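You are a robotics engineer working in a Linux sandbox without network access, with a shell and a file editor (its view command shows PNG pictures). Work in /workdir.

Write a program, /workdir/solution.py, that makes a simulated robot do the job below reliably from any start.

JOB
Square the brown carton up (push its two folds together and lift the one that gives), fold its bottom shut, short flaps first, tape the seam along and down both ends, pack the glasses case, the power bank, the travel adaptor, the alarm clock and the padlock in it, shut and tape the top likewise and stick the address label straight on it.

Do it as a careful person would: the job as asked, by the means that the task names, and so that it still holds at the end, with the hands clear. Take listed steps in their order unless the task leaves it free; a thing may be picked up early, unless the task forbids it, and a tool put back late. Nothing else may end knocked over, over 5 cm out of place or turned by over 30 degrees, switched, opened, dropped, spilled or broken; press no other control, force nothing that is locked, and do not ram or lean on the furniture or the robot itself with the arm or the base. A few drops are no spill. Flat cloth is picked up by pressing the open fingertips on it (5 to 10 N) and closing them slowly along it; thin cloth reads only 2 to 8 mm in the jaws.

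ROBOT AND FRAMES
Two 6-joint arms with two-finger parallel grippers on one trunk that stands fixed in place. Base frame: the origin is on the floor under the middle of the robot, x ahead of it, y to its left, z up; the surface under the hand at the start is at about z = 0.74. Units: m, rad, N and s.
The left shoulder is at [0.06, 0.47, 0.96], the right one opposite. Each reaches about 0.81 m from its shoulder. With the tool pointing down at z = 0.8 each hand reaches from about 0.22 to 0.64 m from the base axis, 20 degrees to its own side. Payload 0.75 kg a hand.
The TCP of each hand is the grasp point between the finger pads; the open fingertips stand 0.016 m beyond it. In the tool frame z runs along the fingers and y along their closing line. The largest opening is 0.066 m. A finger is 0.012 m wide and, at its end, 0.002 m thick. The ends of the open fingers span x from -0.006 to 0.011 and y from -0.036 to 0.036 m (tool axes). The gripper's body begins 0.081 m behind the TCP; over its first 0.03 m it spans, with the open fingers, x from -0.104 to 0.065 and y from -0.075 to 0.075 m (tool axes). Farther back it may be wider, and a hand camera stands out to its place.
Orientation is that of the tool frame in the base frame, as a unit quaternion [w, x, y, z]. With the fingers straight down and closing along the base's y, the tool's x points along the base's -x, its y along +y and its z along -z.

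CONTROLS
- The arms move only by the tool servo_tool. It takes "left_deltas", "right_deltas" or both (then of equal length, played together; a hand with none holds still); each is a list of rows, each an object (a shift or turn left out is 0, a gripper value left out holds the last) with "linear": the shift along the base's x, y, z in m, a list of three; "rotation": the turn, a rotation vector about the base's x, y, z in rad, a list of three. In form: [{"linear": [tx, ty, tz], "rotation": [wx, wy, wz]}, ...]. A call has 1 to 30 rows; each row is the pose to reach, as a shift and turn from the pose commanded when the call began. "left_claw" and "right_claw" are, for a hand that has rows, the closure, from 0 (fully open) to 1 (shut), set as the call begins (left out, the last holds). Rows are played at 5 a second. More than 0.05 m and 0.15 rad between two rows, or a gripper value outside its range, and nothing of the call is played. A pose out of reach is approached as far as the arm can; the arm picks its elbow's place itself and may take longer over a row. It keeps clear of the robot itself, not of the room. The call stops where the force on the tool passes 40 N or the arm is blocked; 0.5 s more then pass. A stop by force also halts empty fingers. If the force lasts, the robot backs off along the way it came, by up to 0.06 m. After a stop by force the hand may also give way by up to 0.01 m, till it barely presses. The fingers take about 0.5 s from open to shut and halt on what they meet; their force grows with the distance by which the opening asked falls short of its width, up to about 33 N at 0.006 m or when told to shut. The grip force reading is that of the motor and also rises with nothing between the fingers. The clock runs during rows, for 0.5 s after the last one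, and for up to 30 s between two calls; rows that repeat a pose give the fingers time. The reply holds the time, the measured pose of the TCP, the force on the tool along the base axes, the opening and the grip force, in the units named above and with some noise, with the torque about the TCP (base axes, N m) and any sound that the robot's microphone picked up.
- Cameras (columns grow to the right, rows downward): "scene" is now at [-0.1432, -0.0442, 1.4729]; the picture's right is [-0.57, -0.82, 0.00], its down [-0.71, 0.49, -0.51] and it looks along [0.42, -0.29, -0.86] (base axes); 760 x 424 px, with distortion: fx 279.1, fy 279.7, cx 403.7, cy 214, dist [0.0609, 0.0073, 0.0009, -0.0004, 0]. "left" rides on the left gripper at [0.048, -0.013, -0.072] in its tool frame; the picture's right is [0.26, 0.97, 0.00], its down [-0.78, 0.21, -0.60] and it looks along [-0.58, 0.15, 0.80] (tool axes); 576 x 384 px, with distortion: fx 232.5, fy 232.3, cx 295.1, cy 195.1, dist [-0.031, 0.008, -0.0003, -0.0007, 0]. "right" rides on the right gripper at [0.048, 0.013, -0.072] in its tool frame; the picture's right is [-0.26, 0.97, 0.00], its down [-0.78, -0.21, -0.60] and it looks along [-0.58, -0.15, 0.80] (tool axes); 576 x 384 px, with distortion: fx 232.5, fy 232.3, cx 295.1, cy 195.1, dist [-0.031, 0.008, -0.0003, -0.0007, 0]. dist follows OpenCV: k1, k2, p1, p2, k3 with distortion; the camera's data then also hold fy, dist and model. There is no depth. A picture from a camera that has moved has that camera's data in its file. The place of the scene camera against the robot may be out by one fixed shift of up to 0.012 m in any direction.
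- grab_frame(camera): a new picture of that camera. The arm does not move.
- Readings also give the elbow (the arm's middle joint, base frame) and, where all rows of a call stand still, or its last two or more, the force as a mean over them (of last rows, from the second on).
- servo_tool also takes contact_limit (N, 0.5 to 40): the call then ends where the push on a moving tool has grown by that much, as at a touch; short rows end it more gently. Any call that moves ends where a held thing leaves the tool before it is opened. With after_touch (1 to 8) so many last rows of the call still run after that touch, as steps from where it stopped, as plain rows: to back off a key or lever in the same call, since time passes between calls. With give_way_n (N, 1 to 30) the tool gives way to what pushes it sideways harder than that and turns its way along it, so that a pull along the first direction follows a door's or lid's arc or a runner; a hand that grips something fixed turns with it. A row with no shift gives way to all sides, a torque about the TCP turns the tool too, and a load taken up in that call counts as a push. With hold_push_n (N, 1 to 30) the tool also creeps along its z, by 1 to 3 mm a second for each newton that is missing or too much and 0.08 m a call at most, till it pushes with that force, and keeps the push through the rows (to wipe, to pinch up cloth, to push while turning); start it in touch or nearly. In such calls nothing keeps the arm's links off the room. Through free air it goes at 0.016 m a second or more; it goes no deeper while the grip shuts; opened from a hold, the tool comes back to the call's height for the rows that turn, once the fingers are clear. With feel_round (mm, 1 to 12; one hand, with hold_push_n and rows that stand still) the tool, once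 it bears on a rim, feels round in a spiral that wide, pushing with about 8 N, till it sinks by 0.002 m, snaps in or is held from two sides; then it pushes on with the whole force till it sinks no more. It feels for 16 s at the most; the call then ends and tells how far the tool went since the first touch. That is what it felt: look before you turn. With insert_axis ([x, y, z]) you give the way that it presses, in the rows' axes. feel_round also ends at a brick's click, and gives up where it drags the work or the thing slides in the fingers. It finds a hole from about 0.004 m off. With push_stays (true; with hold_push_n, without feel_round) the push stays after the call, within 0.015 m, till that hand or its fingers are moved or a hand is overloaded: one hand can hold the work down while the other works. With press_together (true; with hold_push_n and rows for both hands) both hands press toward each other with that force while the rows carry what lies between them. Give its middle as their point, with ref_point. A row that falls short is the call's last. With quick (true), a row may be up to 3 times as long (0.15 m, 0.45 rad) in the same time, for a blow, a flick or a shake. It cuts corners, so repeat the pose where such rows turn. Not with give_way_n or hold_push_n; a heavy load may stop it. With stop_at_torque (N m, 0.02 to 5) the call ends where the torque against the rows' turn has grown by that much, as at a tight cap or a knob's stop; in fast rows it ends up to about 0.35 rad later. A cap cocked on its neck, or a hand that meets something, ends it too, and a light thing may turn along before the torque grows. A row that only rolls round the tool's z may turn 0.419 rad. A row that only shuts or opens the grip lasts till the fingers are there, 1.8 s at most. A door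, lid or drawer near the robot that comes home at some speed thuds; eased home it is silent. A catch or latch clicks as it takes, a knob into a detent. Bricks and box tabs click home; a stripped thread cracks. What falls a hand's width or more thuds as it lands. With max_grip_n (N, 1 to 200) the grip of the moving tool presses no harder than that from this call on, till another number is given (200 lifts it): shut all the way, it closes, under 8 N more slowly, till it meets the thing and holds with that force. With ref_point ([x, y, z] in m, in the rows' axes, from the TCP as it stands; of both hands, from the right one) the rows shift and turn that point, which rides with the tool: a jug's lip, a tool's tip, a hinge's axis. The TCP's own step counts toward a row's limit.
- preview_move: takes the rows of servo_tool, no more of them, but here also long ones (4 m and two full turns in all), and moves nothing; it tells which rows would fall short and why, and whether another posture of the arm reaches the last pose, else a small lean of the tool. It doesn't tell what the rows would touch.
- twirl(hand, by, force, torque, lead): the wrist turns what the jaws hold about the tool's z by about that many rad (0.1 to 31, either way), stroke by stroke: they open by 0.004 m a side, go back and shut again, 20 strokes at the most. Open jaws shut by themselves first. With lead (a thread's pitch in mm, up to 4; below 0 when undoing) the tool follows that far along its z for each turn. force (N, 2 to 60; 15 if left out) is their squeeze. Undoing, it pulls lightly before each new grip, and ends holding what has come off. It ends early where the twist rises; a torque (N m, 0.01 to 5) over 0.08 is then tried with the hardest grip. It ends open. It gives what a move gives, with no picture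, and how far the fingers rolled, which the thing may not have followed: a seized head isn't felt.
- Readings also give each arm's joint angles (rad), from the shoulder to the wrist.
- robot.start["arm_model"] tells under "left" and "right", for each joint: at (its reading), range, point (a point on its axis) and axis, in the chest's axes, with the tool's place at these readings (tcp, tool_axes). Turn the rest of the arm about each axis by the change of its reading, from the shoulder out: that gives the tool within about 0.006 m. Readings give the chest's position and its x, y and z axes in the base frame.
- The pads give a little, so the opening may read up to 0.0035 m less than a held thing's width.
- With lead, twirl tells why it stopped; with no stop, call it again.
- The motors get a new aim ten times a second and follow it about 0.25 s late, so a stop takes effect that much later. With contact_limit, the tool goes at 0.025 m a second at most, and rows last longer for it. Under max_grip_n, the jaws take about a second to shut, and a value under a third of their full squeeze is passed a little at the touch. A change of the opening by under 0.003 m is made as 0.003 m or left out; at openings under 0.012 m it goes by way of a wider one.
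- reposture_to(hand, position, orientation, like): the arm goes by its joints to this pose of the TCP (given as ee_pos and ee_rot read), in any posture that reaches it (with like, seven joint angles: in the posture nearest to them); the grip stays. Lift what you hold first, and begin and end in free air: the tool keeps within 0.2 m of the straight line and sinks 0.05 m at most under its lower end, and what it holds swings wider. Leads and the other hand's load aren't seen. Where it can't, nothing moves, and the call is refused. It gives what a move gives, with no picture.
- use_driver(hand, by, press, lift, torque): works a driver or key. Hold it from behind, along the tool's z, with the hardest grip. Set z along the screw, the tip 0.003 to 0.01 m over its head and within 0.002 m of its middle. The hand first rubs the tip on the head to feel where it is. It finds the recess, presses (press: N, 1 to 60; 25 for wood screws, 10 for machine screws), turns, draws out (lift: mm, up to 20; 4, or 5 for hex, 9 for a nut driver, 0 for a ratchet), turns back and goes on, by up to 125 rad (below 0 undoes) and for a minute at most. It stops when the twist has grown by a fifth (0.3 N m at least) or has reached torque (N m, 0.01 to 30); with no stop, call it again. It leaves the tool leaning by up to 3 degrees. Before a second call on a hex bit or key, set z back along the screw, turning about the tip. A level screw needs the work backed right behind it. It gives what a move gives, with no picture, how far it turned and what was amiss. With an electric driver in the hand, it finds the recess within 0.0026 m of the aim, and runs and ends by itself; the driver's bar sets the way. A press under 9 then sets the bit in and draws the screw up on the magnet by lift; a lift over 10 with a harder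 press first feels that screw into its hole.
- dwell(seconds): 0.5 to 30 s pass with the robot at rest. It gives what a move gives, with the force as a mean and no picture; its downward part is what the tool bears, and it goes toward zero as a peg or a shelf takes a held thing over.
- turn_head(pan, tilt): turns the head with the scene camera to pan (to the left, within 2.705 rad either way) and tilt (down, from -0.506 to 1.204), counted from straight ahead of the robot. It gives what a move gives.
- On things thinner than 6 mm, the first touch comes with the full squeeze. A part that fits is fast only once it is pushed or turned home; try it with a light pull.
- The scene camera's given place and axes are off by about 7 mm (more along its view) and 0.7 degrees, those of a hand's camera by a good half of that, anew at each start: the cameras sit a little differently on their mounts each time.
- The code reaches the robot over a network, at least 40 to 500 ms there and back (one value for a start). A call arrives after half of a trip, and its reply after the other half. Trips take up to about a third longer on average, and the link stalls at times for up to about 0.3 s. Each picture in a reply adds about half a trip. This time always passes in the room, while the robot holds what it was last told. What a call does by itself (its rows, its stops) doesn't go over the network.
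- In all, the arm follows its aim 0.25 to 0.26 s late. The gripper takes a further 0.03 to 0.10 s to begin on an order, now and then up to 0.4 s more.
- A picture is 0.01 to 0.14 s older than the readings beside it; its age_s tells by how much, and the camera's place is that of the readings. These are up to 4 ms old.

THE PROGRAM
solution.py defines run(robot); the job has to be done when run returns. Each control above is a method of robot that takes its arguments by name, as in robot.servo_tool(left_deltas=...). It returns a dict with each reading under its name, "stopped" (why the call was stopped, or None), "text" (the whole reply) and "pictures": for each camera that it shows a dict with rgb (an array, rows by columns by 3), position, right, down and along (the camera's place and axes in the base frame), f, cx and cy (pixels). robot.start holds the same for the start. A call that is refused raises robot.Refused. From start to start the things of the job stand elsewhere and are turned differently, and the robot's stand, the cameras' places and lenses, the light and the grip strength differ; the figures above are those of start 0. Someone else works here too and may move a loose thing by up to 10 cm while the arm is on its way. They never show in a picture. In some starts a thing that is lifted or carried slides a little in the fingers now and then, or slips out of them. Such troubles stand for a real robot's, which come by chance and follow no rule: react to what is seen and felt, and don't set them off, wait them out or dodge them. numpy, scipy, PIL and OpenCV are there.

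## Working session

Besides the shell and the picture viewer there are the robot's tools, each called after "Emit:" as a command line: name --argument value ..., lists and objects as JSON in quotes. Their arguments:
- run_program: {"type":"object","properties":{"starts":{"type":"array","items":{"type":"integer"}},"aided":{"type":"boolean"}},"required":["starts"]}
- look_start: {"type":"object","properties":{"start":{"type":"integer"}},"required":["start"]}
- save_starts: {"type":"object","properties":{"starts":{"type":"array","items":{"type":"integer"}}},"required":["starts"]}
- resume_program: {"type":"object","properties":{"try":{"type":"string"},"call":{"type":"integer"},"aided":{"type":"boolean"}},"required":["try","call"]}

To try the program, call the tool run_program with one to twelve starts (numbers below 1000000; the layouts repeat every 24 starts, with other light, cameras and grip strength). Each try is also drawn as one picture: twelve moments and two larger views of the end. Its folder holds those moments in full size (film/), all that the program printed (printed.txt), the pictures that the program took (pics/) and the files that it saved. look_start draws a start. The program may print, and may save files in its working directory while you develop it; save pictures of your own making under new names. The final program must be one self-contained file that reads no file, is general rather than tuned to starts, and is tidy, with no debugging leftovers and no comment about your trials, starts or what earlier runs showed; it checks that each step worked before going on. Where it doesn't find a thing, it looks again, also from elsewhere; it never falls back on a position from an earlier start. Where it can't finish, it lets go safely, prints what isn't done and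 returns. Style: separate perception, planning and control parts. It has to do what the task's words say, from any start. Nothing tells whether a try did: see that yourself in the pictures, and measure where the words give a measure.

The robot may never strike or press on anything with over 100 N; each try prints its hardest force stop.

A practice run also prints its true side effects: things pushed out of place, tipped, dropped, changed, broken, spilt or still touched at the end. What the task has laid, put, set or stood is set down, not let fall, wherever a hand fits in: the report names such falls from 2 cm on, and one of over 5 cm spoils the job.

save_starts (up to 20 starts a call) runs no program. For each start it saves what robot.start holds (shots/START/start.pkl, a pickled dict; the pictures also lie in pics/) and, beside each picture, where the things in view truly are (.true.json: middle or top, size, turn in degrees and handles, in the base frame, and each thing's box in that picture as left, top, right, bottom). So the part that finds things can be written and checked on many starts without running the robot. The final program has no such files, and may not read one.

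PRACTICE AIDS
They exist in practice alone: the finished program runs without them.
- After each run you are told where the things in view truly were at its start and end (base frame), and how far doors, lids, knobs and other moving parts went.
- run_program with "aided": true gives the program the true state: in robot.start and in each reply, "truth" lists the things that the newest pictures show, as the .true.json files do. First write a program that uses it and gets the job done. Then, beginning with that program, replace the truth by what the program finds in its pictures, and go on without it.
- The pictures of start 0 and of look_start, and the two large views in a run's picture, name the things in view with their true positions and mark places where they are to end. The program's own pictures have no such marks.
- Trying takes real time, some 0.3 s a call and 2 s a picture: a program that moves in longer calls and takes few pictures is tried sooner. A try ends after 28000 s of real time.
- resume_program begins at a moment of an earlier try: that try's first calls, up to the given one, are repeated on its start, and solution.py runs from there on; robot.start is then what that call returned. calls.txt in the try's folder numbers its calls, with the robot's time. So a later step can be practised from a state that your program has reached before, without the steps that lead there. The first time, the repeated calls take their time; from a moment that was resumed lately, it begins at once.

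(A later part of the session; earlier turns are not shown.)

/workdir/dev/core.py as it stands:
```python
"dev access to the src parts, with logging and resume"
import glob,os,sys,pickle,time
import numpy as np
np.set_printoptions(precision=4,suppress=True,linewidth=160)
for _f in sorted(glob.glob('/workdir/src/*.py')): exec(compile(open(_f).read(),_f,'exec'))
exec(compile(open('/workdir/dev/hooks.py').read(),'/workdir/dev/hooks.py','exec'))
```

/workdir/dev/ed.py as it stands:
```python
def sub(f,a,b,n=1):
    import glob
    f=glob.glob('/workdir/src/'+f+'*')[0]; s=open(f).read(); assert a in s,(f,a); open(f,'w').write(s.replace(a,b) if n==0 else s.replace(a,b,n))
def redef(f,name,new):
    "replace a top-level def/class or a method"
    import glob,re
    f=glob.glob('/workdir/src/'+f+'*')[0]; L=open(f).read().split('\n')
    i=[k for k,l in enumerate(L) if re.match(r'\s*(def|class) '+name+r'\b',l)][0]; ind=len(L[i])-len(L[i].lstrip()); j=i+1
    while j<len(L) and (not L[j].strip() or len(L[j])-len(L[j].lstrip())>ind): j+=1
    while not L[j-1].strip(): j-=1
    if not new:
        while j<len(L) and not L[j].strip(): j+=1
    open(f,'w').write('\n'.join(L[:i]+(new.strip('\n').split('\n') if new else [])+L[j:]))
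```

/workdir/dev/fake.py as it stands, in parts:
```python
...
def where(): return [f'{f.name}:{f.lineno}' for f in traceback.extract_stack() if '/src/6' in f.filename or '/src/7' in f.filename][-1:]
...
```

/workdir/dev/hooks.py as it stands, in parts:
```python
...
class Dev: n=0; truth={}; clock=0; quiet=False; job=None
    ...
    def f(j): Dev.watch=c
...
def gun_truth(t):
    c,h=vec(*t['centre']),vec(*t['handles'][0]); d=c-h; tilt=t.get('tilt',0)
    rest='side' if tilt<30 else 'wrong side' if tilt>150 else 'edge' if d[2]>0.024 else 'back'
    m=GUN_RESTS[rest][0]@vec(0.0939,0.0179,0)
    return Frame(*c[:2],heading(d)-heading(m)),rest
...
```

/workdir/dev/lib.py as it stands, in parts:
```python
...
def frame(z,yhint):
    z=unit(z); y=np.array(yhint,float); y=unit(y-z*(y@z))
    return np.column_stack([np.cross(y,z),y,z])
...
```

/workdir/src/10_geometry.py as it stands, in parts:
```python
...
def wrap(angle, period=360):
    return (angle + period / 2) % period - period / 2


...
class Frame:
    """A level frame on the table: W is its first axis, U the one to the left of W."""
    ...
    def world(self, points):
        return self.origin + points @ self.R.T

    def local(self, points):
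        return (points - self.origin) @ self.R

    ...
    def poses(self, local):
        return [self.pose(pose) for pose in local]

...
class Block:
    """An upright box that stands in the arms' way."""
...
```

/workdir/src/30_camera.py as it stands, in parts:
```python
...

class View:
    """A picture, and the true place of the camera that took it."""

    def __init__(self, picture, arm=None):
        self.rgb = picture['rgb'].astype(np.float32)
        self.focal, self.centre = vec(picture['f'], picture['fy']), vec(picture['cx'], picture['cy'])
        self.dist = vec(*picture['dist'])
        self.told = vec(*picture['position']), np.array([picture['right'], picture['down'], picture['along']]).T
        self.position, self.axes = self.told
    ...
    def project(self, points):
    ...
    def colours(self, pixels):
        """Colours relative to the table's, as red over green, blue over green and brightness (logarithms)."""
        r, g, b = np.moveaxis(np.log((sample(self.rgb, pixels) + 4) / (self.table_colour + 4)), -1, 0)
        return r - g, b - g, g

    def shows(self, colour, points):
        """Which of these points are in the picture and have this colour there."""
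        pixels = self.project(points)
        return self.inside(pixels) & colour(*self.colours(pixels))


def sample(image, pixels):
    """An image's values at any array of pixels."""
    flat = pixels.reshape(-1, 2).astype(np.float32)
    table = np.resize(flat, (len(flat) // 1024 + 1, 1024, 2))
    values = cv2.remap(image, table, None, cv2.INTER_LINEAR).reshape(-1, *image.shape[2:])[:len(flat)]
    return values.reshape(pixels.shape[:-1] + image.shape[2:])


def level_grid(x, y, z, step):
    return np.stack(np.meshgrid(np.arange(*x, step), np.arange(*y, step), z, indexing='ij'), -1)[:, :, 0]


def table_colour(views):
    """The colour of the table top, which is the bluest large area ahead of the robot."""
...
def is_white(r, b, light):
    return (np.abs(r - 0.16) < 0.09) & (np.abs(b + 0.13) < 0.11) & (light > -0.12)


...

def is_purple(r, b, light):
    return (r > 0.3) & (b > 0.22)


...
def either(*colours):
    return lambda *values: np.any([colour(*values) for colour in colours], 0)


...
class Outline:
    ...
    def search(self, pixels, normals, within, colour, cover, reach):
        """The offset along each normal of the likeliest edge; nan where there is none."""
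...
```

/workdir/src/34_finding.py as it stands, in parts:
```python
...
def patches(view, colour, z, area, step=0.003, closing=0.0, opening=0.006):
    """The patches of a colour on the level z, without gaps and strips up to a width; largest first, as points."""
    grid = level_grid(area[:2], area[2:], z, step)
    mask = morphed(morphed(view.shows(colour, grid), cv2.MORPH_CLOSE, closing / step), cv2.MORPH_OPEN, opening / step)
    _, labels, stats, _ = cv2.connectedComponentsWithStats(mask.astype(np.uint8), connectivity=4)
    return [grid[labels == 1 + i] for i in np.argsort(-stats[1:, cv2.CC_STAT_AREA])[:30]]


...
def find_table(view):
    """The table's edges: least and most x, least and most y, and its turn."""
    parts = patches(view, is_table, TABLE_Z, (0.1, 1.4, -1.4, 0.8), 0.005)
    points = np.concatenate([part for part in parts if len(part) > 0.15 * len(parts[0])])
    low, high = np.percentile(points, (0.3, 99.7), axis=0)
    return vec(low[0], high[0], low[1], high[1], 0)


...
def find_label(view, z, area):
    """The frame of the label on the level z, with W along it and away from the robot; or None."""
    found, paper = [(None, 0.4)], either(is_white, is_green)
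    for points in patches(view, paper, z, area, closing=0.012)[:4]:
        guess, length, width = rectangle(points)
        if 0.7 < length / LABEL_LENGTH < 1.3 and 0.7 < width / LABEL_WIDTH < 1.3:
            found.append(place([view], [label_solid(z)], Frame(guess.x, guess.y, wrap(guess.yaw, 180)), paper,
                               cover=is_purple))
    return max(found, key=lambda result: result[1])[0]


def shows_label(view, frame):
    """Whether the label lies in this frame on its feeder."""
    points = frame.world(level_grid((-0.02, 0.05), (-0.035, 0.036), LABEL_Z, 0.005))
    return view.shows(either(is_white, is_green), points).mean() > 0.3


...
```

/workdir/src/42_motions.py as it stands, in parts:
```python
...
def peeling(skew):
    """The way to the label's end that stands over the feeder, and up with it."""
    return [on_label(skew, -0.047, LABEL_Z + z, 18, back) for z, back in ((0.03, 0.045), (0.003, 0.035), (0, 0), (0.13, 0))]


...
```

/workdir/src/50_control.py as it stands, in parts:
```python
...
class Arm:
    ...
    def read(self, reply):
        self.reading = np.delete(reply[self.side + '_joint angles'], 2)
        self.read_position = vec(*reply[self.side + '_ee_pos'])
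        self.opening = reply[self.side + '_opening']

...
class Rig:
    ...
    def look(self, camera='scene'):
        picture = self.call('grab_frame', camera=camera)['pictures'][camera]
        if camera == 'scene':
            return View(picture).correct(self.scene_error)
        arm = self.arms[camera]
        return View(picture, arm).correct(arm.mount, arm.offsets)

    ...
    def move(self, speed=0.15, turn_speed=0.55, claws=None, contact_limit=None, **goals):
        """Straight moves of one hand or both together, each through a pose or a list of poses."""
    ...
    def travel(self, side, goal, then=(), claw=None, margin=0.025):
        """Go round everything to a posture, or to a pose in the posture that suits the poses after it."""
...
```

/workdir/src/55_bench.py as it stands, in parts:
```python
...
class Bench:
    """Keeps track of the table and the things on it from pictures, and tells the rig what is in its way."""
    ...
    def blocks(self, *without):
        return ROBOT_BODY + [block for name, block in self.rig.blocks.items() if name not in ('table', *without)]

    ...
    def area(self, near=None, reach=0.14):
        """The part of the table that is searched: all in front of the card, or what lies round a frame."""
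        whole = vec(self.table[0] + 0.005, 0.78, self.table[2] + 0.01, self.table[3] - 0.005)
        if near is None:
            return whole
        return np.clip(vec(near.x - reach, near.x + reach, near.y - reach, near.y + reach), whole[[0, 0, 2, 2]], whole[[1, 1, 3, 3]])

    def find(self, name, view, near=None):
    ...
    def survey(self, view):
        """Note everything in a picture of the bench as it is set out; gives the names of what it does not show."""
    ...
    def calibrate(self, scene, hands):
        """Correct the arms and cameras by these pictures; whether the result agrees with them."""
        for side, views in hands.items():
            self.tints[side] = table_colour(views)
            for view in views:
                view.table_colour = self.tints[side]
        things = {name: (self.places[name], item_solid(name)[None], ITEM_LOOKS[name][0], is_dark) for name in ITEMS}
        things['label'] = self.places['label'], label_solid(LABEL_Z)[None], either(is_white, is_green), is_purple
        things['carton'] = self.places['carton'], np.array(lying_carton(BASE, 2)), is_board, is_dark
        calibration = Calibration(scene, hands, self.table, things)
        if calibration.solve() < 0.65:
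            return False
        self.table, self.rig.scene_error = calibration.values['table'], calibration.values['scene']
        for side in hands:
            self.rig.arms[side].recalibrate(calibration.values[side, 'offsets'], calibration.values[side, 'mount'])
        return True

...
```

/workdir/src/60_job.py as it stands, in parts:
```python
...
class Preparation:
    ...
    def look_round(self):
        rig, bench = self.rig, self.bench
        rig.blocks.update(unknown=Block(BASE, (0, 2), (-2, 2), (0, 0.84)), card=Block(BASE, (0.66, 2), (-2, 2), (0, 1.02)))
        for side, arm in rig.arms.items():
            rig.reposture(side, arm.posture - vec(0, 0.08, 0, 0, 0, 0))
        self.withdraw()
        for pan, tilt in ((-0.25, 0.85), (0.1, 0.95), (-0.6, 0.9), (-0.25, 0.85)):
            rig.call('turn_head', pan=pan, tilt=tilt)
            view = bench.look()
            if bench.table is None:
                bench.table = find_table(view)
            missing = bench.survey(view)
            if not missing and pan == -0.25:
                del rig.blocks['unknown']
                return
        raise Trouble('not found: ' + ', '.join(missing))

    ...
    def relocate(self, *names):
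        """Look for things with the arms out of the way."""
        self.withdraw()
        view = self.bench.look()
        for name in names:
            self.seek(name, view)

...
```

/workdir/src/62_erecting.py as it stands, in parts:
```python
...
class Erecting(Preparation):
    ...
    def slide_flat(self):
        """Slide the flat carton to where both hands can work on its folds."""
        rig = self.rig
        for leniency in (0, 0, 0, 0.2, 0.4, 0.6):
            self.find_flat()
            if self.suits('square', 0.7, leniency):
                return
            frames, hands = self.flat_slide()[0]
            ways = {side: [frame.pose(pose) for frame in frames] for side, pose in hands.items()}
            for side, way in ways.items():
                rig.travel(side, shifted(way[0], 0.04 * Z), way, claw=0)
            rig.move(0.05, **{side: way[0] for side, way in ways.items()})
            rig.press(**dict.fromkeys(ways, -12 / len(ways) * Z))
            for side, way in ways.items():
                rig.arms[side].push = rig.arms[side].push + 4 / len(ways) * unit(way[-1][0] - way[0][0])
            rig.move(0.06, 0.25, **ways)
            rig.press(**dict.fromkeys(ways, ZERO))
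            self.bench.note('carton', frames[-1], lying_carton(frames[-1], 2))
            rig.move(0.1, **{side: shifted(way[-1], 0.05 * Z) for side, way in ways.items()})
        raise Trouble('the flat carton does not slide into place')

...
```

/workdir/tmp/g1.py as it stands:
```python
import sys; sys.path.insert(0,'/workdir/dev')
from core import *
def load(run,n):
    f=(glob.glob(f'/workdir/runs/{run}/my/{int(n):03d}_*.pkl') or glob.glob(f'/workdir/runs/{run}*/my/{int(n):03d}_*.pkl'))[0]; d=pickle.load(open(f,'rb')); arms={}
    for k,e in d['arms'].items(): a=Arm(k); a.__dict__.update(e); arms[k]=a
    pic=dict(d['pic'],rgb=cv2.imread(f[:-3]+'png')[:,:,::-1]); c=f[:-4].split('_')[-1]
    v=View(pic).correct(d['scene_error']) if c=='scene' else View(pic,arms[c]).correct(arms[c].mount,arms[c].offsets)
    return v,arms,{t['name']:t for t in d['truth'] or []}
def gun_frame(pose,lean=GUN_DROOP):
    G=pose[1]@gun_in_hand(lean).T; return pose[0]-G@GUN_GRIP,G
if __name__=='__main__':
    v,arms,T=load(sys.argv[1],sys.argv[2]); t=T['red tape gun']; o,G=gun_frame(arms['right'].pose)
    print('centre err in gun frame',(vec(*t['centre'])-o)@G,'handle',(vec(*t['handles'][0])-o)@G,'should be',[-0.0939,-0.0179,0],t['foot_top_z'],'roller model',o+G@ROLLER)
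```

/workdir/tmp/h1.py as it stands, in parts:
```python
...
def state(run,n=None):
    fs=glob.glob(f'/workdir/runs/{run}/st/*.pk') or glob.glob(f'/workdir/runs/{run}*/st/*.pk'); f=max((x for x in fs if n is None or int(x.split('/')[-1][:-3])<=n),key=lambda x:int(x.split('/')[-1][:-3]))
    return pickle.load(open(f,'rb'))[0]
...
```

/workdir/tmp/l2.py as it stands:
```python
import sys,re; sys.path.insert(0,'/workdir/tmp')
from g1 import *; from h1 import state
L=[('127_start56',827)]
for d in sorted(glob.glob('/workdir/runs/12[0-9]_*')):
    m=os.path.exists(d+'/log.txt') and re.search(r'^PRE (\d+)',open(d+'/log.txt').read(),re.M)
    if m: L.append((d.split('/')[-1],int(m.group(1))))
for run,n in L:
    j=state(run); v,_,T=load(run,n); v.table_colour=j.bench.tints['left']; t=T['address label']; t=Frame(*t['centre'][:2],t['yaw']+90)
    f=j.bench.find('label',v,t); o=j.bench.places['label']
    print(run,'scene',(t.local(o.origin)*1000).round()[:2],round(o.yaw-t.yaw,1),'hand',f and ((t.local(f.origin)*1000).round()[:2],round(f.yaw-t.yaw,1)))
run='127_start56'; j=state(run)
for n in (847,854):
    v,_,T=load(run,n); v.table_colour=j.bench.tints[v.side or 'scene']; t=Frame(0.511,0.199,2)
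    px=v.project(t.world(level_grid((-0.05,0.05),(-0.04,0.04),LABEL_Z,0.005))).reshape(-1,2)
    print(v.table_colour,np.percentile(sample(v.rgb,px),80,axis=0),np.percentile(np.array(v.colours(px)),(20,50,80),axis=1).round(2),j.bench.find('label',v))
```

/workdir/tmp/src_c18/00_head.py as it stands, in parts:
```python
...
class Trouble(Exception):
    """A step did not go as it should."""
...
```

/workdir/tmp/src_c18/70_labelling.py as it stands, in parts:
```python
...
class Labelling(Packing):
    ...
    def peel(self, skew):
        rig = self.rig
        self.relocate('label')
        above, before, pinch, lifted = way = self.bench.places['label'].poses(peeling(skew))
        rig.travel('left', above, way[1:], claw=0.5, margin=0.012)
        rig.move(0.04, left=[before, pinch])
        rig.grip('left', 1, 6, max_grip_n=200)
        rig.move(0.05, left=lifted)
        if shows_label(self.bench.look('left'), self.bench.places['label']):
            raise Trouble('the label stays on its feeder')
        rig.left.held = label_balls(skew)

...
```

View /workdir/tmp/v.png

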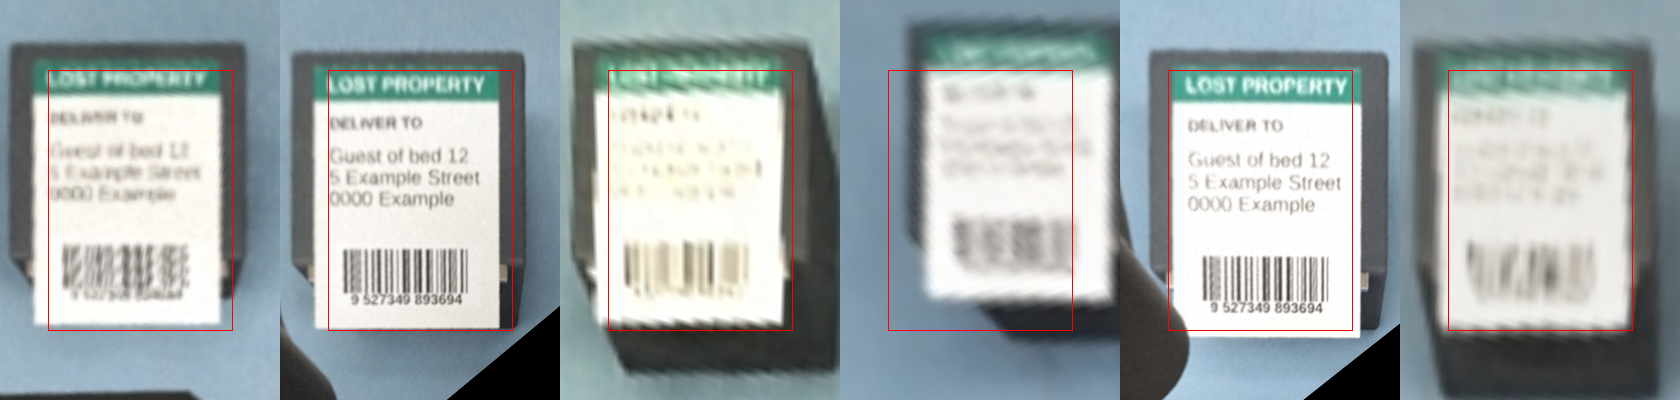

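```bash
cd /workdir; grep -n "is_white, is_green\|is_white_or_shaded, is_green" src/*.py | cut -c1-150; python3 - <<'E'
import sys; sys.path.insert(0,'dev')
from ed import *
sub('30','''        r, g, b = np.moveaxis(np.log((sample(self.rgb, pixels) + 4) / (self.table_colour + 4)), -1, 0)
        return r - g, b - g, g
''','''        rgb = sample(self.rgb, pixels)
        r, g, b = np.moveaxis(np.log((rgb + 4) / (self.table_colour + 4)), -1, 0)
        burnt_out = rgb.min(-1) > 235
        return np.where(burnt_out, WHITE[0], r - g), np.where(burnt_out, WHITE[1], b - g), g
''')
sub('30',"class View:","WHITE = 0.16, -0.13                    # in the terms of View.colours\n\n\nclass View:")
sub('30',"(np.abs(r - 0.16) < 0.09) & (np.abs(b + 0.13) < 0.11) & (light > -0.12)","(np.abs(r - WHITE[0]) < 0.09) & (np.abs(b - WHITE[1]) < 0.11) & (light > -0.12)")
sub('30',"def is_purple(","def is_label(r, b, light):\n    return is_white(r, b, light) | (r < 0.1) & (b < -0.09) & (r + b < -0.12 + 0.4 * light.clip(0)) & (light > -0.6)\n\n\ndef is_purple(")
sub('34',"found, paper = [(None, 0.4)], either(is_white, is_green)\n    for points in patches(view, paper,","found = [(None, 0.4)]\n    for points in patches(view, is_label,")
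sub('34',"wrap(guess.yaw, 180)), paper,","wrap(guess.yaw, 180)), is_label,")
sub('34',"view.shows(either(is_white, is_green), points)","view.shows(is_label, points)")
sub('55',"either(is_white, is_green), is_purple","is_label, is_purple")
sub('70','''        above, before, pinch, lifted = way = self.bench.places['label'].poses(peeling(skew))
        rig.travel('left', above, way[1:], claw=0.5, margin=0.012)
        rig.move(0.04, left=[before, pinch])
''','''        frame = bench.places['label']
        way = frame.poses(peeling(skew))
        rig.travel('left', way[-1], way, claw=0.5, margin=0.012)
        seen = bench.find('label', bench.look('left'), frame)
        if seen and frame.gap(seen)[0] > 0.025:
            raise Trouble('the label is not where it was')
        above, before, pinch, lifted = (seen or frame).poses(peeling(skew))
        rig.move(0.08, left=above)
        rig.move(0.04, left=[before, pinch])
''')
sub('70',"        rig = self.rig\n        self.relocate('label')","        rig, bench = self.rig, self.bench\n        self.relocate('label')")
sub('70',"shows_label(self.bench.look('left'), self.bench.places['label'])","shows_label(bench.look('left'), frame)")
E
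python3 tmp/l2.py | cut -c1-100 | grep -v "^ \["; cat > tmp/l4.py <<'E'
"label from the scene: at the feeder and on the carton"
import sys,re; sys.path.insert(0,'/workdir/tmp')
from g1 import *; from h1 import state
for d in sorted(glob.glob('/workdir/runs/12[0-9]_*')):
    run=d.split('/')[-1]; m=os.path.exists(d+'/log.txt') and re.search(r'^STEP 13.*? (\d+) t',open(d+'/log.txt').read(),re.M)
    if not m: continue
    ns=sorted(int(os.path.basename(f).split('_')[0]) for f in glob.glob(d+'/my/*scene.pkl')); j=state(run); o=[]
    for n in (min(k for k in ns if k>int(m.group(1))),ns[-1]):
        v,_,T=load(run,n); v.table_colour=j.bench.tints['scene']; t=T.get('address label')
        if not t: continue
        z=t['centre'][2]; t=Frame(*t['centre'][:2],wrap(t['yaw']+90,180)); f=find_label(v,z,j.bench.area(t,0.2))
        o.append(f and f"{(t.local(f.origin)*1000).round()[:2]} {wrap(f.yaw-t.yaw,180):.1f}")
    print(run,*o)
E
python3 tmp/l4.py; python3 tmp/p3.py | cut -c1-150
```

```text
src/34_finding.py:5:              'travel adaptor': (is_white_or_shaded, is_white, is_green),
src/34_finding.py:178:    found, paper = [(None, 0.4)], either(is_white, is_green)
src/34_finding.py:190:    return view.shows(either(is_white, is_green), points).mean() > 0.3
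src/55_bench.py:94:        things['label'] = self.places['label'], label_solid(LABEL_Z)[None], either(is_white, is_green), is_purple
127_start56 scene [-13.   6.] 0.2 hand (array([0., 6.]), 0.2)
120_start0 scene [-7. -8.] -0.1 hand (array([ -6., -10.]), -0.7)
120_start23 scene [-1. -5.] -0.7 hand (array([-0., -8.]), -1.0)
123_start27 scene [5. 6.] -0.6 hand (array([6., 6.]), -0.3)
126_start10 scene [ 122. -554.] -89.4 hand (array([-4.,  2.]), 0.5)
126_start13 scene [1. 3.] 0.3 hand (array([-0.,  2.]), 0.7)
126_start15 scene [ 145. -566.] -0.6 hand (array([-4., -5.]), -0.3)
126_start17 scene [4. 6.] 0.3 hand (array([3., 5.]), 0.4)
126_start9 scene [-3. -4.] 0.6 hand (array([-5., -5.]), 0.2)
[157.9209 183.3584 182.4336] [255.     255.     248.8828] [[ 0.16 -0.13  0.24]
[140.875  163.6309 177.4922] [253.7125 250.3734 243.45  ] [[ 0.16 -0.13  0.2 ]
120_start0 [-7. -8.] -0.6 [ 4. -9.] -0.5
120_start23 [-0. -5.] -0.7 [ 3. -3.] 0.1
120_start27 [5. 6.] -0.9 [5. 6.] -0.8
121_start27 [5. 6.] -0.8 [5. 6.] -0.8
123_start27 [5. 6.] -0.8 [1. 7.] 0.8
glasses case 0 122 bad 0 
power bank 0 130 bad 1 120_23:52(31, 0)
travel adaptor 0 133 bad 0 
alarm clock 0 124 bad 0 
padlock 0 139 bad 0 
padlock 1 73 bad 10 126_11:1002(4, 82) 126_11:1027(5, 44) 126_11:1073(1, 93) 126_11:1119None 126_11:843(3, 59) 126_11:935(4, 122) 125_0:393(15, 54) 11Traceback (most recent call last):
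  File "/workdir/tmp/l4.py", line 11, in <module>
    z=t['centre'][2]; t=Frame(*t['centre'][:2],wrap(t['yaw']+90,180)); f=find_label(v,z,j.bench.area(t,0.2))
                                                                         ~~~~~~~~~~^^^^^^^^^^^^^^^^^^^^^^^^^
  File "/workdir/src/34_finding.py", line 179, in find_label
    for points in patches(view, is_label, z, area, closing=0.012)[:4]:
                  ~~~~~~~^^^^^^^^^^^^^^^^^^^^^^^^^^^^^^^^^^^^^^^^
  File "/workdir/src/34_finding.py", line 19, in patches
    mask = morphed(morphed(view.shows(colour, grid), cv2.MORPH_CLOSE, closing / step), cv2.MORPH_OPEN, opening / step)
                   ~~~~~~~^^^^^^^^^^^^^^^^^^^^^^^^^^^^^^^^^^^^^^^^^^^^^^^^^^^^^^^^^^^
  File "/workdir/src/34_finding.py", line 13, in morphed
    return cv2.morphologyEx(mask.astype(np.uint8), kind, disc, borderType=cv2.BORDER_CONSTANT, borderValue=0) > 0
           ~~~~~~~~~~~~~~~~^^^^^^^^^^^^^^^^^^^^^^^^^^^^^^^^^^^^^^^^^^^^^^^^^^^^^^^^^^^^^^^^^^^^^^^^^^^^^^^^^^
cv2.error: OpenCV(4.12.0) /io/opencv/modules/imgproc/src/morph.dispatch.cpp:1178: error: (-215:Assertion failed) !_src.empty() in function 'morphologyEx'
```

```bash
cd /workdir; python3 - <<'E'
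import sys; sys.path.insert(0,'dev')
from ed import *
sub('30',"(r < 0.1) & (b < -0.09) & (r + b < -0.12 + 0.4 * light.clip(0)) & (light > -0.6)","(r < 0.02) & (b < -0.1)")
E
sed -i 's/if not t: continue/if not t or not 0.8<t["centre"][2]<0.85: continue/' tmp/l4.py; python3 tmp/l4.py;  python3 tmp/l2.py | cut -c1-100 | grep -v "^ \[" | sed 's/scene.*hand//' | tr '\n' ' '; ls shots | wc -l; ls dev/*.py tmp/*.py | xargs grep -l "shots" | head
```

```text
120_start0 [-7. -8.] -0.4 [ 4. -9.] -0.4
120_start23 [-0. -5.] -0.7 [ 3. -3.] -0.0
120_start27 [5. 6.] -1.1 [5. 6.] -1.0
121_start27 [5. 6.] -0.8 [5. 6.] -0.9
123_start27 [5. 6.] -0.9 [1. 7.] 0.7
126_start10 [1. 3.] 0.1
126_start13 [1. 3.] 0.2 [-1.  3.] 0.3
126_start15 [-1. -2.] 0.4
126_start17 [4. 6.] 0.3 [-2.  5.] 0.0
126_start9 [-3. -5.] 0.2 [ 2. -6.] -0.1
127_start19 [-6.  1.] -0.2 [-1. -7.] -0.0
127_start20 [-1. 10.] -0.1 [-4.  4.] 0.4
127_start49 [-4. -1.] -0.4 [-1. -5.] 0.3
127_start56 [3. 5.] -0.4 [-3.  6.] 0.6
127_start62 [1. 5.] -0.1 [-3.  2.] -0.1
127_start66 [-1. -2.] -0.4 [ 2. -2.] 0.1
127_start56  (array([0., 6.]), 0.2) 120_start0  (array([ -6., -10.]), -0.7) 120_start23  (array([-0., -8.]), -1.0) 123_start27  (array([6., 6.]), -0.3) 126_start10  (array([-4.,  2.]), 0.5) 126_start13  (array([-0.,  2.]), 0.7) 126_start15  (array([-4., -5.]), -0.3) 126_start17  (array([3., 5.]), 0.4) 126_start9  (array([-5., -5.]), 0.2) [157.9209 183.3584 182.4336] [255.     255.     248.8828] [[ 0.16 -0.13  0.24] [140.875  163.6309 177.4922] [253.7125 250.3734 243.45  ] [[ 0.16 -0.13  0.2 ] 24
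dev/data.py
dev/fake.py
dev/fing.py
dev/layouts.py
tmp/an3.py
```

Emit:
save_starts --starts '[1000,1001,1002,1003,1004,1005,1006,1007,1008,1009,1010,1011,1012,1013,1014,1015,1016,1017,1018,1019]'

```text
shots/1000: start.pkl, pics/000_scene.true.json, pics/000_right.true.json, pics/000_left.true.json
shots/1001: start.pkl, pics/000_scene.true.json, pics/000_right.true.json, pics/000_left.true.json
shots/1002: start.pkl, pics/000_scene.true.json, pics/000_right.true.json, pics/000_left.true.json
shots/1003: start.pkl, pics/000_scene.true.json, pics/000_right.true.json, pics/000_left.true.json
shots/1004: start.pkl, pics/000_scene.true.json, pics/000_right.true.json, pics/000_left.true.json
shots/1005: start.pkl, pics/000_scene.true.json, pics/000_right.true.json, pics/000_left.true.json
shots/1006: start.pkl, pics/000_scene.true.json, pics/000_right.true.json, pics/000_left.true.json
shots/1007: start.pkl, pics/000_scene.true.json, pics/000_right.true.json, pics/000_left.true.json
shots/1008: start.pkl, pics/000_scene.true.json, pics/000_right.true.json, pics/000_left.true.json
shots/1009: start.pkl, pics/000_scene.true.json, pics/000_right.true.json, pics/000_left.true.json
shots/1010: start.pkl, pics/000_scene.true.json, pics/000_right.true.json, pics/000_left.true.json
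shots/1011: start.pkl, pics/000_scene.true.json, pics/000_right.true.json, pics/000_left.true.json
shots/1012: start.pkl, pics/000_scene.true.json, pics/000_right.true.json, pics/000_left.true.json
shots/1013: start.pkl, pics/000_scene.true.json, pics/000_right.true.json, pics/000_left.true.json
shots/1014: start.pkl, pics/000_scene.true.json, pics/000_right.true.json, pics/000_left.true.json
shots/1015: start.pkl, pics/000_scene.true.json, pics/000_right.true.json, pics/000_left.true.json
shots/1016: start.pkl, pics/000_scene.true.json, pics/000_right.true.json, pics/000_left.true.json
shots/1017: start.pkl, pics/000_scene.true.json, pics/000_right.true.json, pics/000_left.true.json
shots/1018: start.pkl, pics/000_scene.true.json, pics/000_right.true.json, pics/000_left.true.json
shots/1019: start.pkl, pics/000_scene.true.json, pics/000_right.true.json, pics/000_left.true.json
```

Emit:
save_starts --starts '[1020,1021,1022,1023,1024,1025,1026,1027,1028,1029,1030,1031,1032,1033,1034,1035,1036,1037,1038,1039]'

```text
shots/1020: start.pkl, pics/000_scene.true.json, pics/000_right.true.json, pics/000_left.true.json
shots/1021: start.pkl, pics/000_scene.true.json, pics/000_right.true.json, pics/000_left.true.json
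shots/1022: start.pkl, pics/000_scene.true.json, pics/000_right.true.json, pics/000_left.true.json
shots/1023: start.pkl, pics/000_scene.true.json, pics/000_right.true.json, pics/000_left.true.json
shots/1024: start.pkl, pics/000_scene.true.json, pics/000_right.true.json, pics/000_left.true.json
shots/1025: start.pkl, pics/000_scene.true.json, pics/000_right.true.json, pics/000_left.true.json
shots/1026: start.pkl, pics/000_scene.true.json, pics/000_right.true.json, pics/000_left.true.json
shots/1027: start.pkl, pics/000_scene.true.json, pics/000_right.true.json, pics/000_left.true.json
shots/1028: start.pkl, pics/000_scene.true.json, pics/000_right.true.json, pics/000_left.true.json
shots/1029: start.pkl, pics/000_scene.true.json, pics/000_right.true.json, pics/000_left.true.json
shots/1030: start.pkl, pics/000_scene.true.json, pics/000_right.true.json, pics/000_left.true.json
shots/1031: start.pkl, pics/000_scene.true.json, pics/000_right.true.json, pics/000_left.true.json
shots/1032: start.pkl, pics/000_scene.true.json, pics/000_right.true.json, pics/000_left.true.json
shots/1033: start.pkl, pics/000_scene.true.json, pics/000_right.true.json, pics/000_left.true.json
shots/1034: start.pkl, pics/000_scene.true.json, pics/000_right.true.json, pics/000_left.true.json
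shots/1035: start.pkl, pics/000_scene.true.json, pics/000_right.true.json, pics/000_left.true.json
shots/1036: start.pkl, pics/000_scene.true.json, pics/000_right.true.json, pics/000_left.true.json
shots/1037: start.pkl, pics/000_scene.true.json, pics/000_right.true.json, pics/000_left.true.json
shots/1038: start.pkl, pics/000_scene.true.json, pics/000_right.true.json, pics/000_left.true.json
shots/1039: start.pkl, pics/000_scene.true.json, pics/000_right.true.json, pics/000_left.true.json
```

Emit:
save_starts --starts '[1040,1041,1042,1043,1044,1045,1046,1047,1048,1049,1050,1051,1052,1053,1054,1055,1056,1057,1058,1059]'

```text
shots/1040: start.pkl, pics/000_scene.true.json, pics/000_right.true.json, pics/000_left.true.json
shots/1041: start.pkl, pics/000_scene.true.json, pics/000_right.true.json, pics/000_left.true.json
shots/1042: start.pkl, pics/000_scene.true.json, pics/000_right.true.json, pics/000_left.true.json
shots/1043: start.pkl, pics/000_scene.true.json, pics/000_right.true.json, pics/000_left.true.json
shots/1044: start.pkl, pics/000_scene.true.json, pics/000_right.true.json, pics/000_left.true.json
shots/1045: start.pkl, pics/000_scene.true.json, pics/000_right.true.json, pics/000_left.true.json
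shots/1046: start.pkl, pics/000_scene.true.json, pics/000_right.true.json, pics/000_left.true.json
shots/1047: start.pkl, pics/000_scene.true.json, pics/000_right.true.json, pics/000_left.true.json
shots/1048: start.pkl, pics/000_scene.true.json, pics/000_right.true.json, pics/000_left.true.json
shots/1049: start.pkl, pics/000_scene.true.json, pics/000_right.true.json, pics/000_left.true.json
shots/1050: start.pkl, pics/000_scene.true.json, pics/000_right.true.json, pics/000_left.true.json
shots/1051: start.pkl, pics/000_scene.true.json, pics/000_right.true.json, pics/000_left.true.json
shots/1052: start.pkl, pics/000_scene.true.json, pics/000_right.true.json, pics/000_left.true.json
shots/1053: start.pkl, pics/000_scene.true.json, pics/000_right.true.json, pics/000_left.true.json
shots/1054: start.pkl, pics/000_scene.true.json, pics/000_right.true.json, pics/000_left.true.json
shots/1055: start.pkl, pics/000_scene.true.json, pics/000_right.true.json, pics/000_left.true.json
shots/1056: start.pkl, pics/000_scene.true.json, pics/000_right.true.json, pics/000_left.true.json
shots/1057: start.pkl, pics/000_scene.true.json, pics/000_right.true.json, pics/000_left.true.json
shots/1058: start.pkl, pics/000_scene.true.json, pics/000_right.true.json, pics/000_left.true.json
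shots/1059: start.pkl, pics/000_scene.true.json, pics/000_right.true.json, pics/000_left.true.json
```

```bash
cd /workdir; ls shots/1000 shots/1000/pics; python3 - <<'E'
import cv2,glob,numpy as np
ims=[]
for d in sorted(glob.glob('shots/10??')):
    im=cv2.imread(glob.glob(d+'/pics/*scene.png')[0]); im=cv2.resize(im[20:330,100:660],(200,111),interpolation=cv2.INTER_AREA); cv2.putText(im,d[-2:],(2,12),0,0.45,(0,0,255),1); ims.append(im)
ims+=[ims[0]*0]*(-len(ims)%8)
cv2.imwrite('tmp/v.png',np.vstack([np.hstack(ims[k:k+8]) for k in range(0,len(ims),8)]))
E
```

```text
shots/1000:
pics
start.pkl

shots/1000/pics:
000_left.json
000_left.png
000_left.true.json
000_right.json
000_right.png
000_right.true.json
000_scene.json
000_scene.png
000_scene.true.json
```

View /workdir/tmp/v.png

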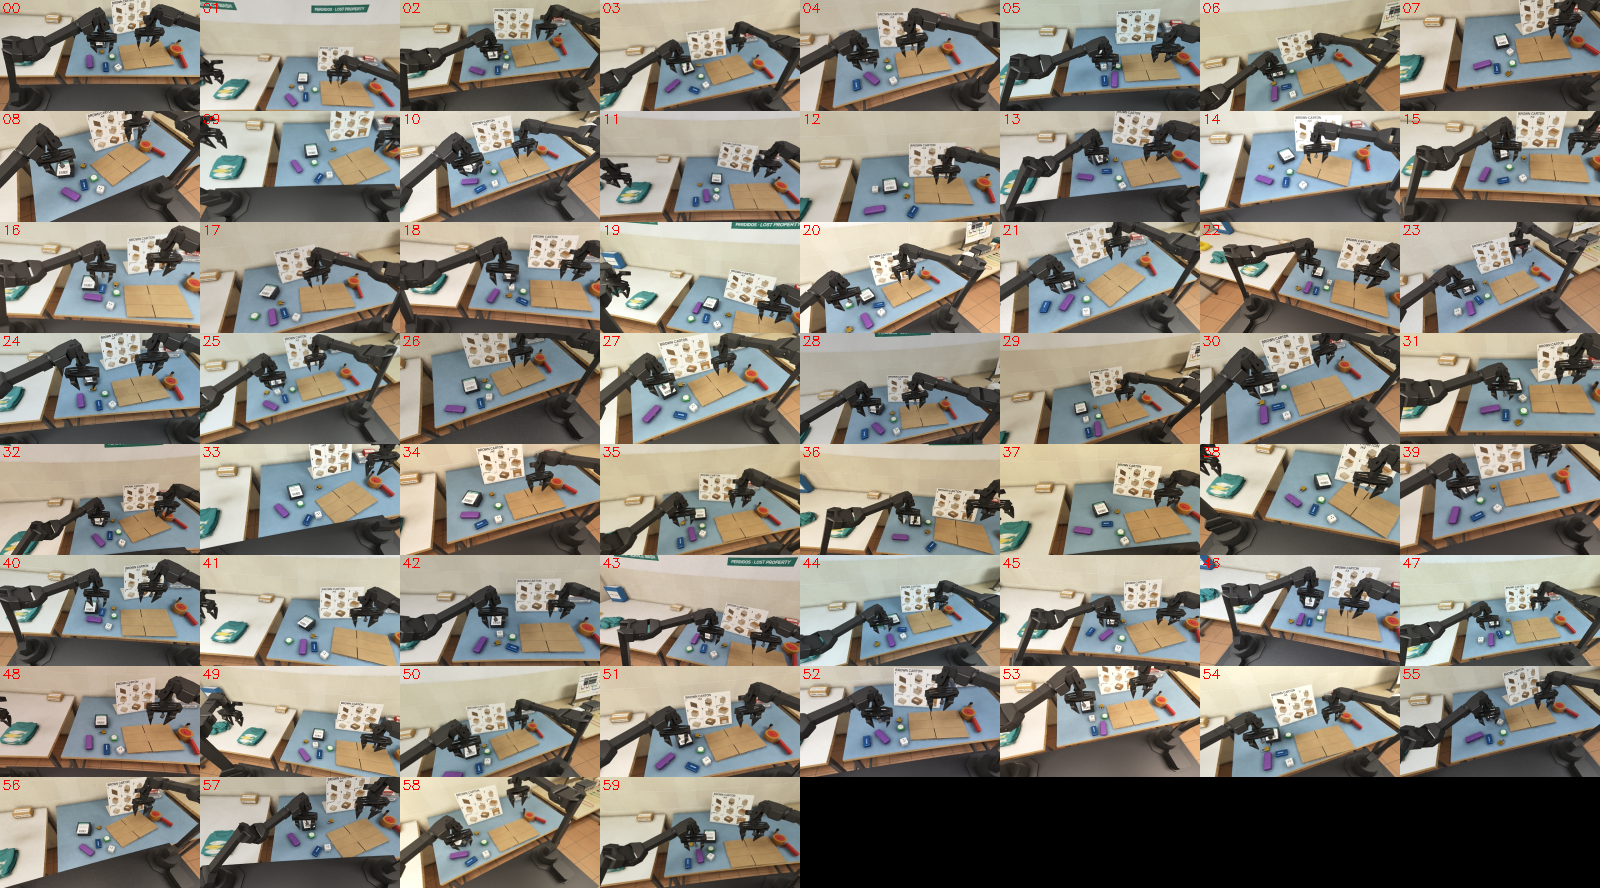

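```bash
cd /workdir; cat > tmp/q1.py <<'E'
import sys,json; sys.path.insert(0,'/workdir/dev')
from core import *
from multiprocessing import Pool
def one(d):
    cv2.setNumThreads(1)
    S=pickle.load(open(d+'/start.pkl','rb')); v=View(S['pictures']['scene']); v.table_colour=table_colour([v])
    T=json.load(open(d+'/pics/000_scene.true.json')); T={t['name']:t for t in (T if isinstance(T,list) else T.get('things',T.get('truth')))}
    class R: blocks={'card':Block(BASE,(0.66,2),(-2,2),(0,1.02))}
    b=Bench(R); b.table=find_table(v); b.survey(v); o=[]
    tb=b.table; 
    for name in ('gun','label',*ITEMS):
        t=T.get({'gun':'red tape gun','label':'address label'}.get(name,name)); f=b.places.get(name)
        if not t: continue
        g=level_grid((-.02,.021),(-.02,.021),0,0.005)+vec(*t['centre']); dark=(v.colours(v.project(g))[2]<-1.0).mean()
        if f is None or norm((f.origin-t['centre'])[:2])>0.04: o.append(f"{name.split()[-1]}{'' if f is None else '!'}({dark:.1f})")
    t=T.get('brown carton front bottom flap'); f=b.places.get('carton')
    if f is None or t and norm((f.at(-0.0975,0,0)-t['centre'])[:2])>0.04: o.append(f'carton{f}')
    if abs(tb[3]-tb[2]-1.4)>0.06 or abs(tb[1]-tb[0]-0.7)>0.06: o.append(str((tb[1::2]-tb[0:4:2]).round(2)))
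    return d[-2:]+': '+' '.join(o) if o else ''
if __name__=='__main__': print(' | '.join(filter(None,Pool(2).map(one,sorted(glob.glob('shots/10??'))))))
E
time python3 tmp/q1.py
```

```text
00: label(1.0) | 01: [0.8 1.3] | 02: label!(0.2) [0.85 1.36] | 03: [0.67 1.33] | 04: label(1.0) [0.85 1.35] | 05: label(0.5) [0.83 1.35] | 06: label(0.6) | 07: [0.84 1.35] | 08: [0.82 1.33] | 09: [0.85 1.35] | 10: label(0.0) | 11: [0.85 1.35] | 12: [0.84 1.34] | 13: label(0.0) [0.84 1.35] | 14: [0.84 1.34] | 15: label(0.3) [0.85 1.38] | 16: [0.88 1.38] | 17: [0.83 1.33] | 18: label(0.1) [0.87 1.37] | 19: cartonNone [0.81 1.24] | 20: [0.84 1.35] | 21: label(0.2) padlock!(0.0) [0.86 1.37] | 22: [0.85 1.32] | 23: label(0.4) [0.83 1.35] | 24: label(0.3) [0.84 1.35] | 25: label(0.9) [0.82 1.33] | 26: [0.83 1.36] | 27: [0.65 1.34] | 28: label(0.3) [0.85 1.34] | 29: [0.84 1.34] | 30: label(0.1) | 31: [0.85 1.34] | 32: label(0.0) [0.83 1.34] | 33: [0.85 1.35] | 34: [0.83 1.35] | 35: [0.82 1.34] | 36: [0.84 1.34] | 37: [0.84 1.35] | 38: [0.84 1.21] | 39: label(0.5) [0.83 1.33] | 40: [0.81 1.3 ] | 41: [0.84 1.32] | 42: [0.82 1.34] | 43: label(0.3) [0.51 1.34] | 44: clock!(0.8) [0.84 1.34] | 45: label(0.7) [0.85 1.34] | 46: [0.83 1.34] | 47: label(0.6) [0.85 1.35] | 48: [0.84 1.34] | 49: [0.81 1.26] | 50: padlock!(0.0) [0.8  1.33] | 51: label(0.3) [0.83 1.35] | 52: label(1.0) [0.82 1.32] | 53: label(0.0) [0.84 1.35] | 54: label(0.6) [0.85 1.35] | 55: label(1.0) [0.83 1.33] | 56: [0.83 1.36] | 57: label(0.1) [0.83 1.34] | 58: label(0.9) [0.83 1.34] | 59: [0.84 1.35]
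real	0m53.113s
user	1m39.804s
sys	0m2.644s
```

```bash
cd /workdir; python3 - <<'E'
import sys,json; sys.path.insert(0,'/workdir/dev')
from core import *
ims=[]
for k,name in [(k,'address label') for k in (2,10,13,18,30,32,53,57)]+[(21,'padlock'),(50,'padlock'),(44,'alarm clock'),(19,'brown carton front bottom flap')]:
    d=f'shots/10{k:02d}'; S=pickle.load(open(d+'/start.pkl','rb')); v=View(S['pictures']['scene'])
    T=json.load(open(d+'/pics/000_scene.true.json')); T={t['name']:t for t in (T if isinstance(T,list) else T.get('things',T.get('truth')))}
    p=v.project(vec(*T[name]['centre'])); s=55
    im=cv2.warpAffine(v.rgb[:,:,::-1].astype(np.uint8),np.array([[110/s,0,110-p[0]*110/s],[0,110/s,110-p[1]*110/s]]),(220,220),flags=cv2.INTER_CUBIC); cv2.putText(im,str(k),(3,14),0,0.5,(0,0,255),1); ims.append(im)
cv2.imwrite('tmp/v.png',np.vstack([np.hstack(ims[k:k+6]) for k in range(0,len(ims),6)]))
E
```

```text
(no output)
```

View /workdir/tmp/v.png

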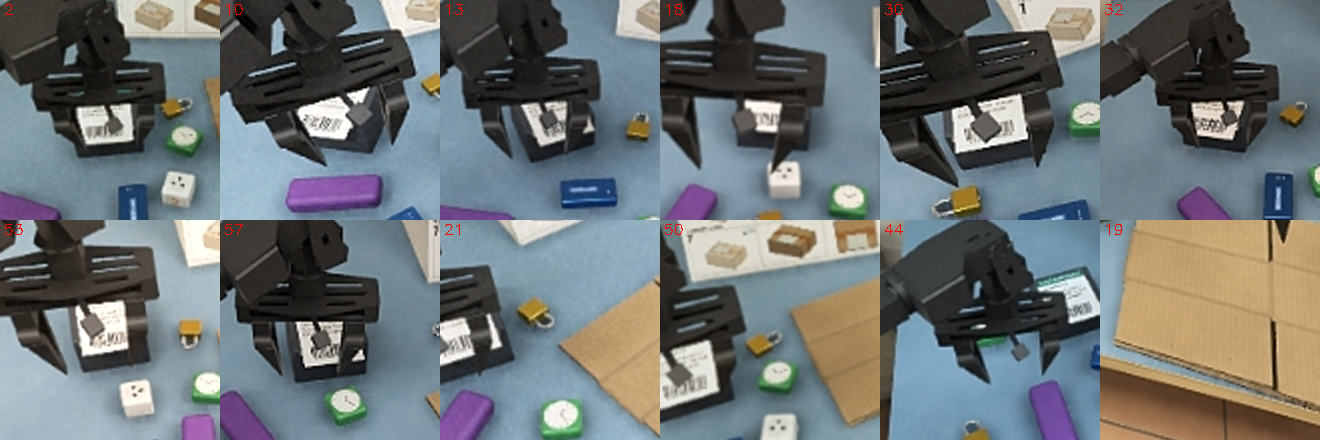

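```bash
cd /workdir; cat > tmp/q2.py <<'E'
import sys,json; sys.path.insert(0,'/workdir/dev')
from core import *
for k in (21,50):
    d=f'shots/10{k:02d}'; S=pickle.load(open(d+'/start.pkl','rb')); v=View(S['pictures']['scene']); v.table_colour=table_colour([v])
    T=json.load(open(d+'/pics/000_scene.true.json')); T={t['name']:t for t in (T if isinstance(T,list) else T.get('things',T.get('truth')))}
    class R: blocks={'card':Block(BASE,(0.66,2),(-2,2),(0,1.02))}
    b=Bench(R); b.table=find_table(v); b.survey(v); f=b.places['padlock']; print(f,T['padlock']['centre'],b.places['gun'],np.round(v.colours(v.project(f.at(0,0,0.755))),2),R.blocks['card'].centre)
# how much of the carton counts as brass
o=[]
for d in sorted(glob.glob('shots/10??')):
    S=pickle.load(open(d+'/start.pkl','rb')); v=View(S['pictures']['scene']); v.table_colour=table_colour([v])
    T=json.load(open(d+'/pics/000_scene.true.json')); T={t['name']:t for t in (T if isinstance(T,list) else T.get('things',T.get('truth')))}
    t=T.get('brown carton left wall')
    if t: o.append(round(v.shows(is_brass,level_grid((-.1,.1),(-.2,0),0,0.005)+vec(*t['centre'])).mean(),2))
print(sorted(o)[-5:])
E
python3 tmp/q2.py
```

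```text
(0.6488, -0.0965, 200.2) [0.601, -0.109, 0.749] (0.5970, -0.7411, -14.7) [ 0.42 -1.25 -0.25] [1.33 0.   0.51]
(0.5672, -0.0515, 279.9) [0.598, -0.079, 0.749] (0.5828, -0.6412, -4.4) [ 0.44 -1.29 -0.26] [ 0.0725 -0.2007  0.51  ]
[np.float64(0.0), np.float64(0.0), np.float64(0.0), np.float64(0.0), np.float64(0.0)]
```

```bash
cd /workdir; sed -n '/^def coverage/,$p' src/30_camera.py; python3 - <<'E'
import sys; sys.path.insert(0,'/workdir/tmp')
from g1 import *; from h1 import state
ims=[]
for run,n in (('125_start0',418),('125_start0',490),('125_start0',415)):
    v,_,T=load(run,n); v.table_colour=state(run).bench.tints[v.side or 'scene']; t=T['red tape gun']; f,rest=gun_truth(t)
    g=level_grid((-0.17,0.18),(-0.09,0.09),0,0.0007); A=GUN_RESTS[rest][0]; pts=f.world((g+(0,0,-0.028))@A.T+(t['centre'][2])*Z)
    im=np.ascontiguousarray(sample(v.rgb,v.project(pts)).transpose(1,0,2)[::-1,:,::-1]).astype(np.uint8)
    for x in np.arange(-0.15,0.16,0.05):
        for y in (-0.05,0,0.05): cv2.circle(im,(int((x+0.17)/0.0007),int((0.09-y)/0.0007)),2,(255,0,0),-1)
    ims.append(im); print(np.round(v.colours(v.project(pts[300,130])),2))
cv2.imwrite('tmp/v.png',np.hstack(ims))
E
```

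```text
def coverage(view, solids, colour=is_bare_board):
    """How many more pixels show a colour than background within the solids' silhouette."""
    silhouette = np.zeros(view.rgb.shape[:2], np.uint8)
    for solid in solids:
        cv2.fillConvexPoly(silhouette, cv2.convexHull((16 * view.project(solid)).astype(np.int32)), 1, shift=4)
    values = view.colours(np.argwhere(silhouette)[:, ::-1])
    return colour(*values).sum() - either(is_table, is_white)(*values).sum()


def slid_over(view, shape, guess, colour=is_bare_board):
    """A guess (x, y, yaw, ...) for the solids shape(values), slid and turned for as long as they cover more of a colour."""
    values = vec(*guess)
    steps = np.eye(3, len(guess)) * [[0.015], [0.015], [6]]
    for _ in range(20):
        values, last = max(values + np.r_[0 * steps[:1], steps, -steps], key=lambda trial: coverage(view, shape(trial), colour)), values
        if (values == last).all():
            break
    return values
[ 0.22 -0.2  -0.28]
[ 0.23 -0.2  -0.31]
[ 0.19 -0.16 -0.05]
```

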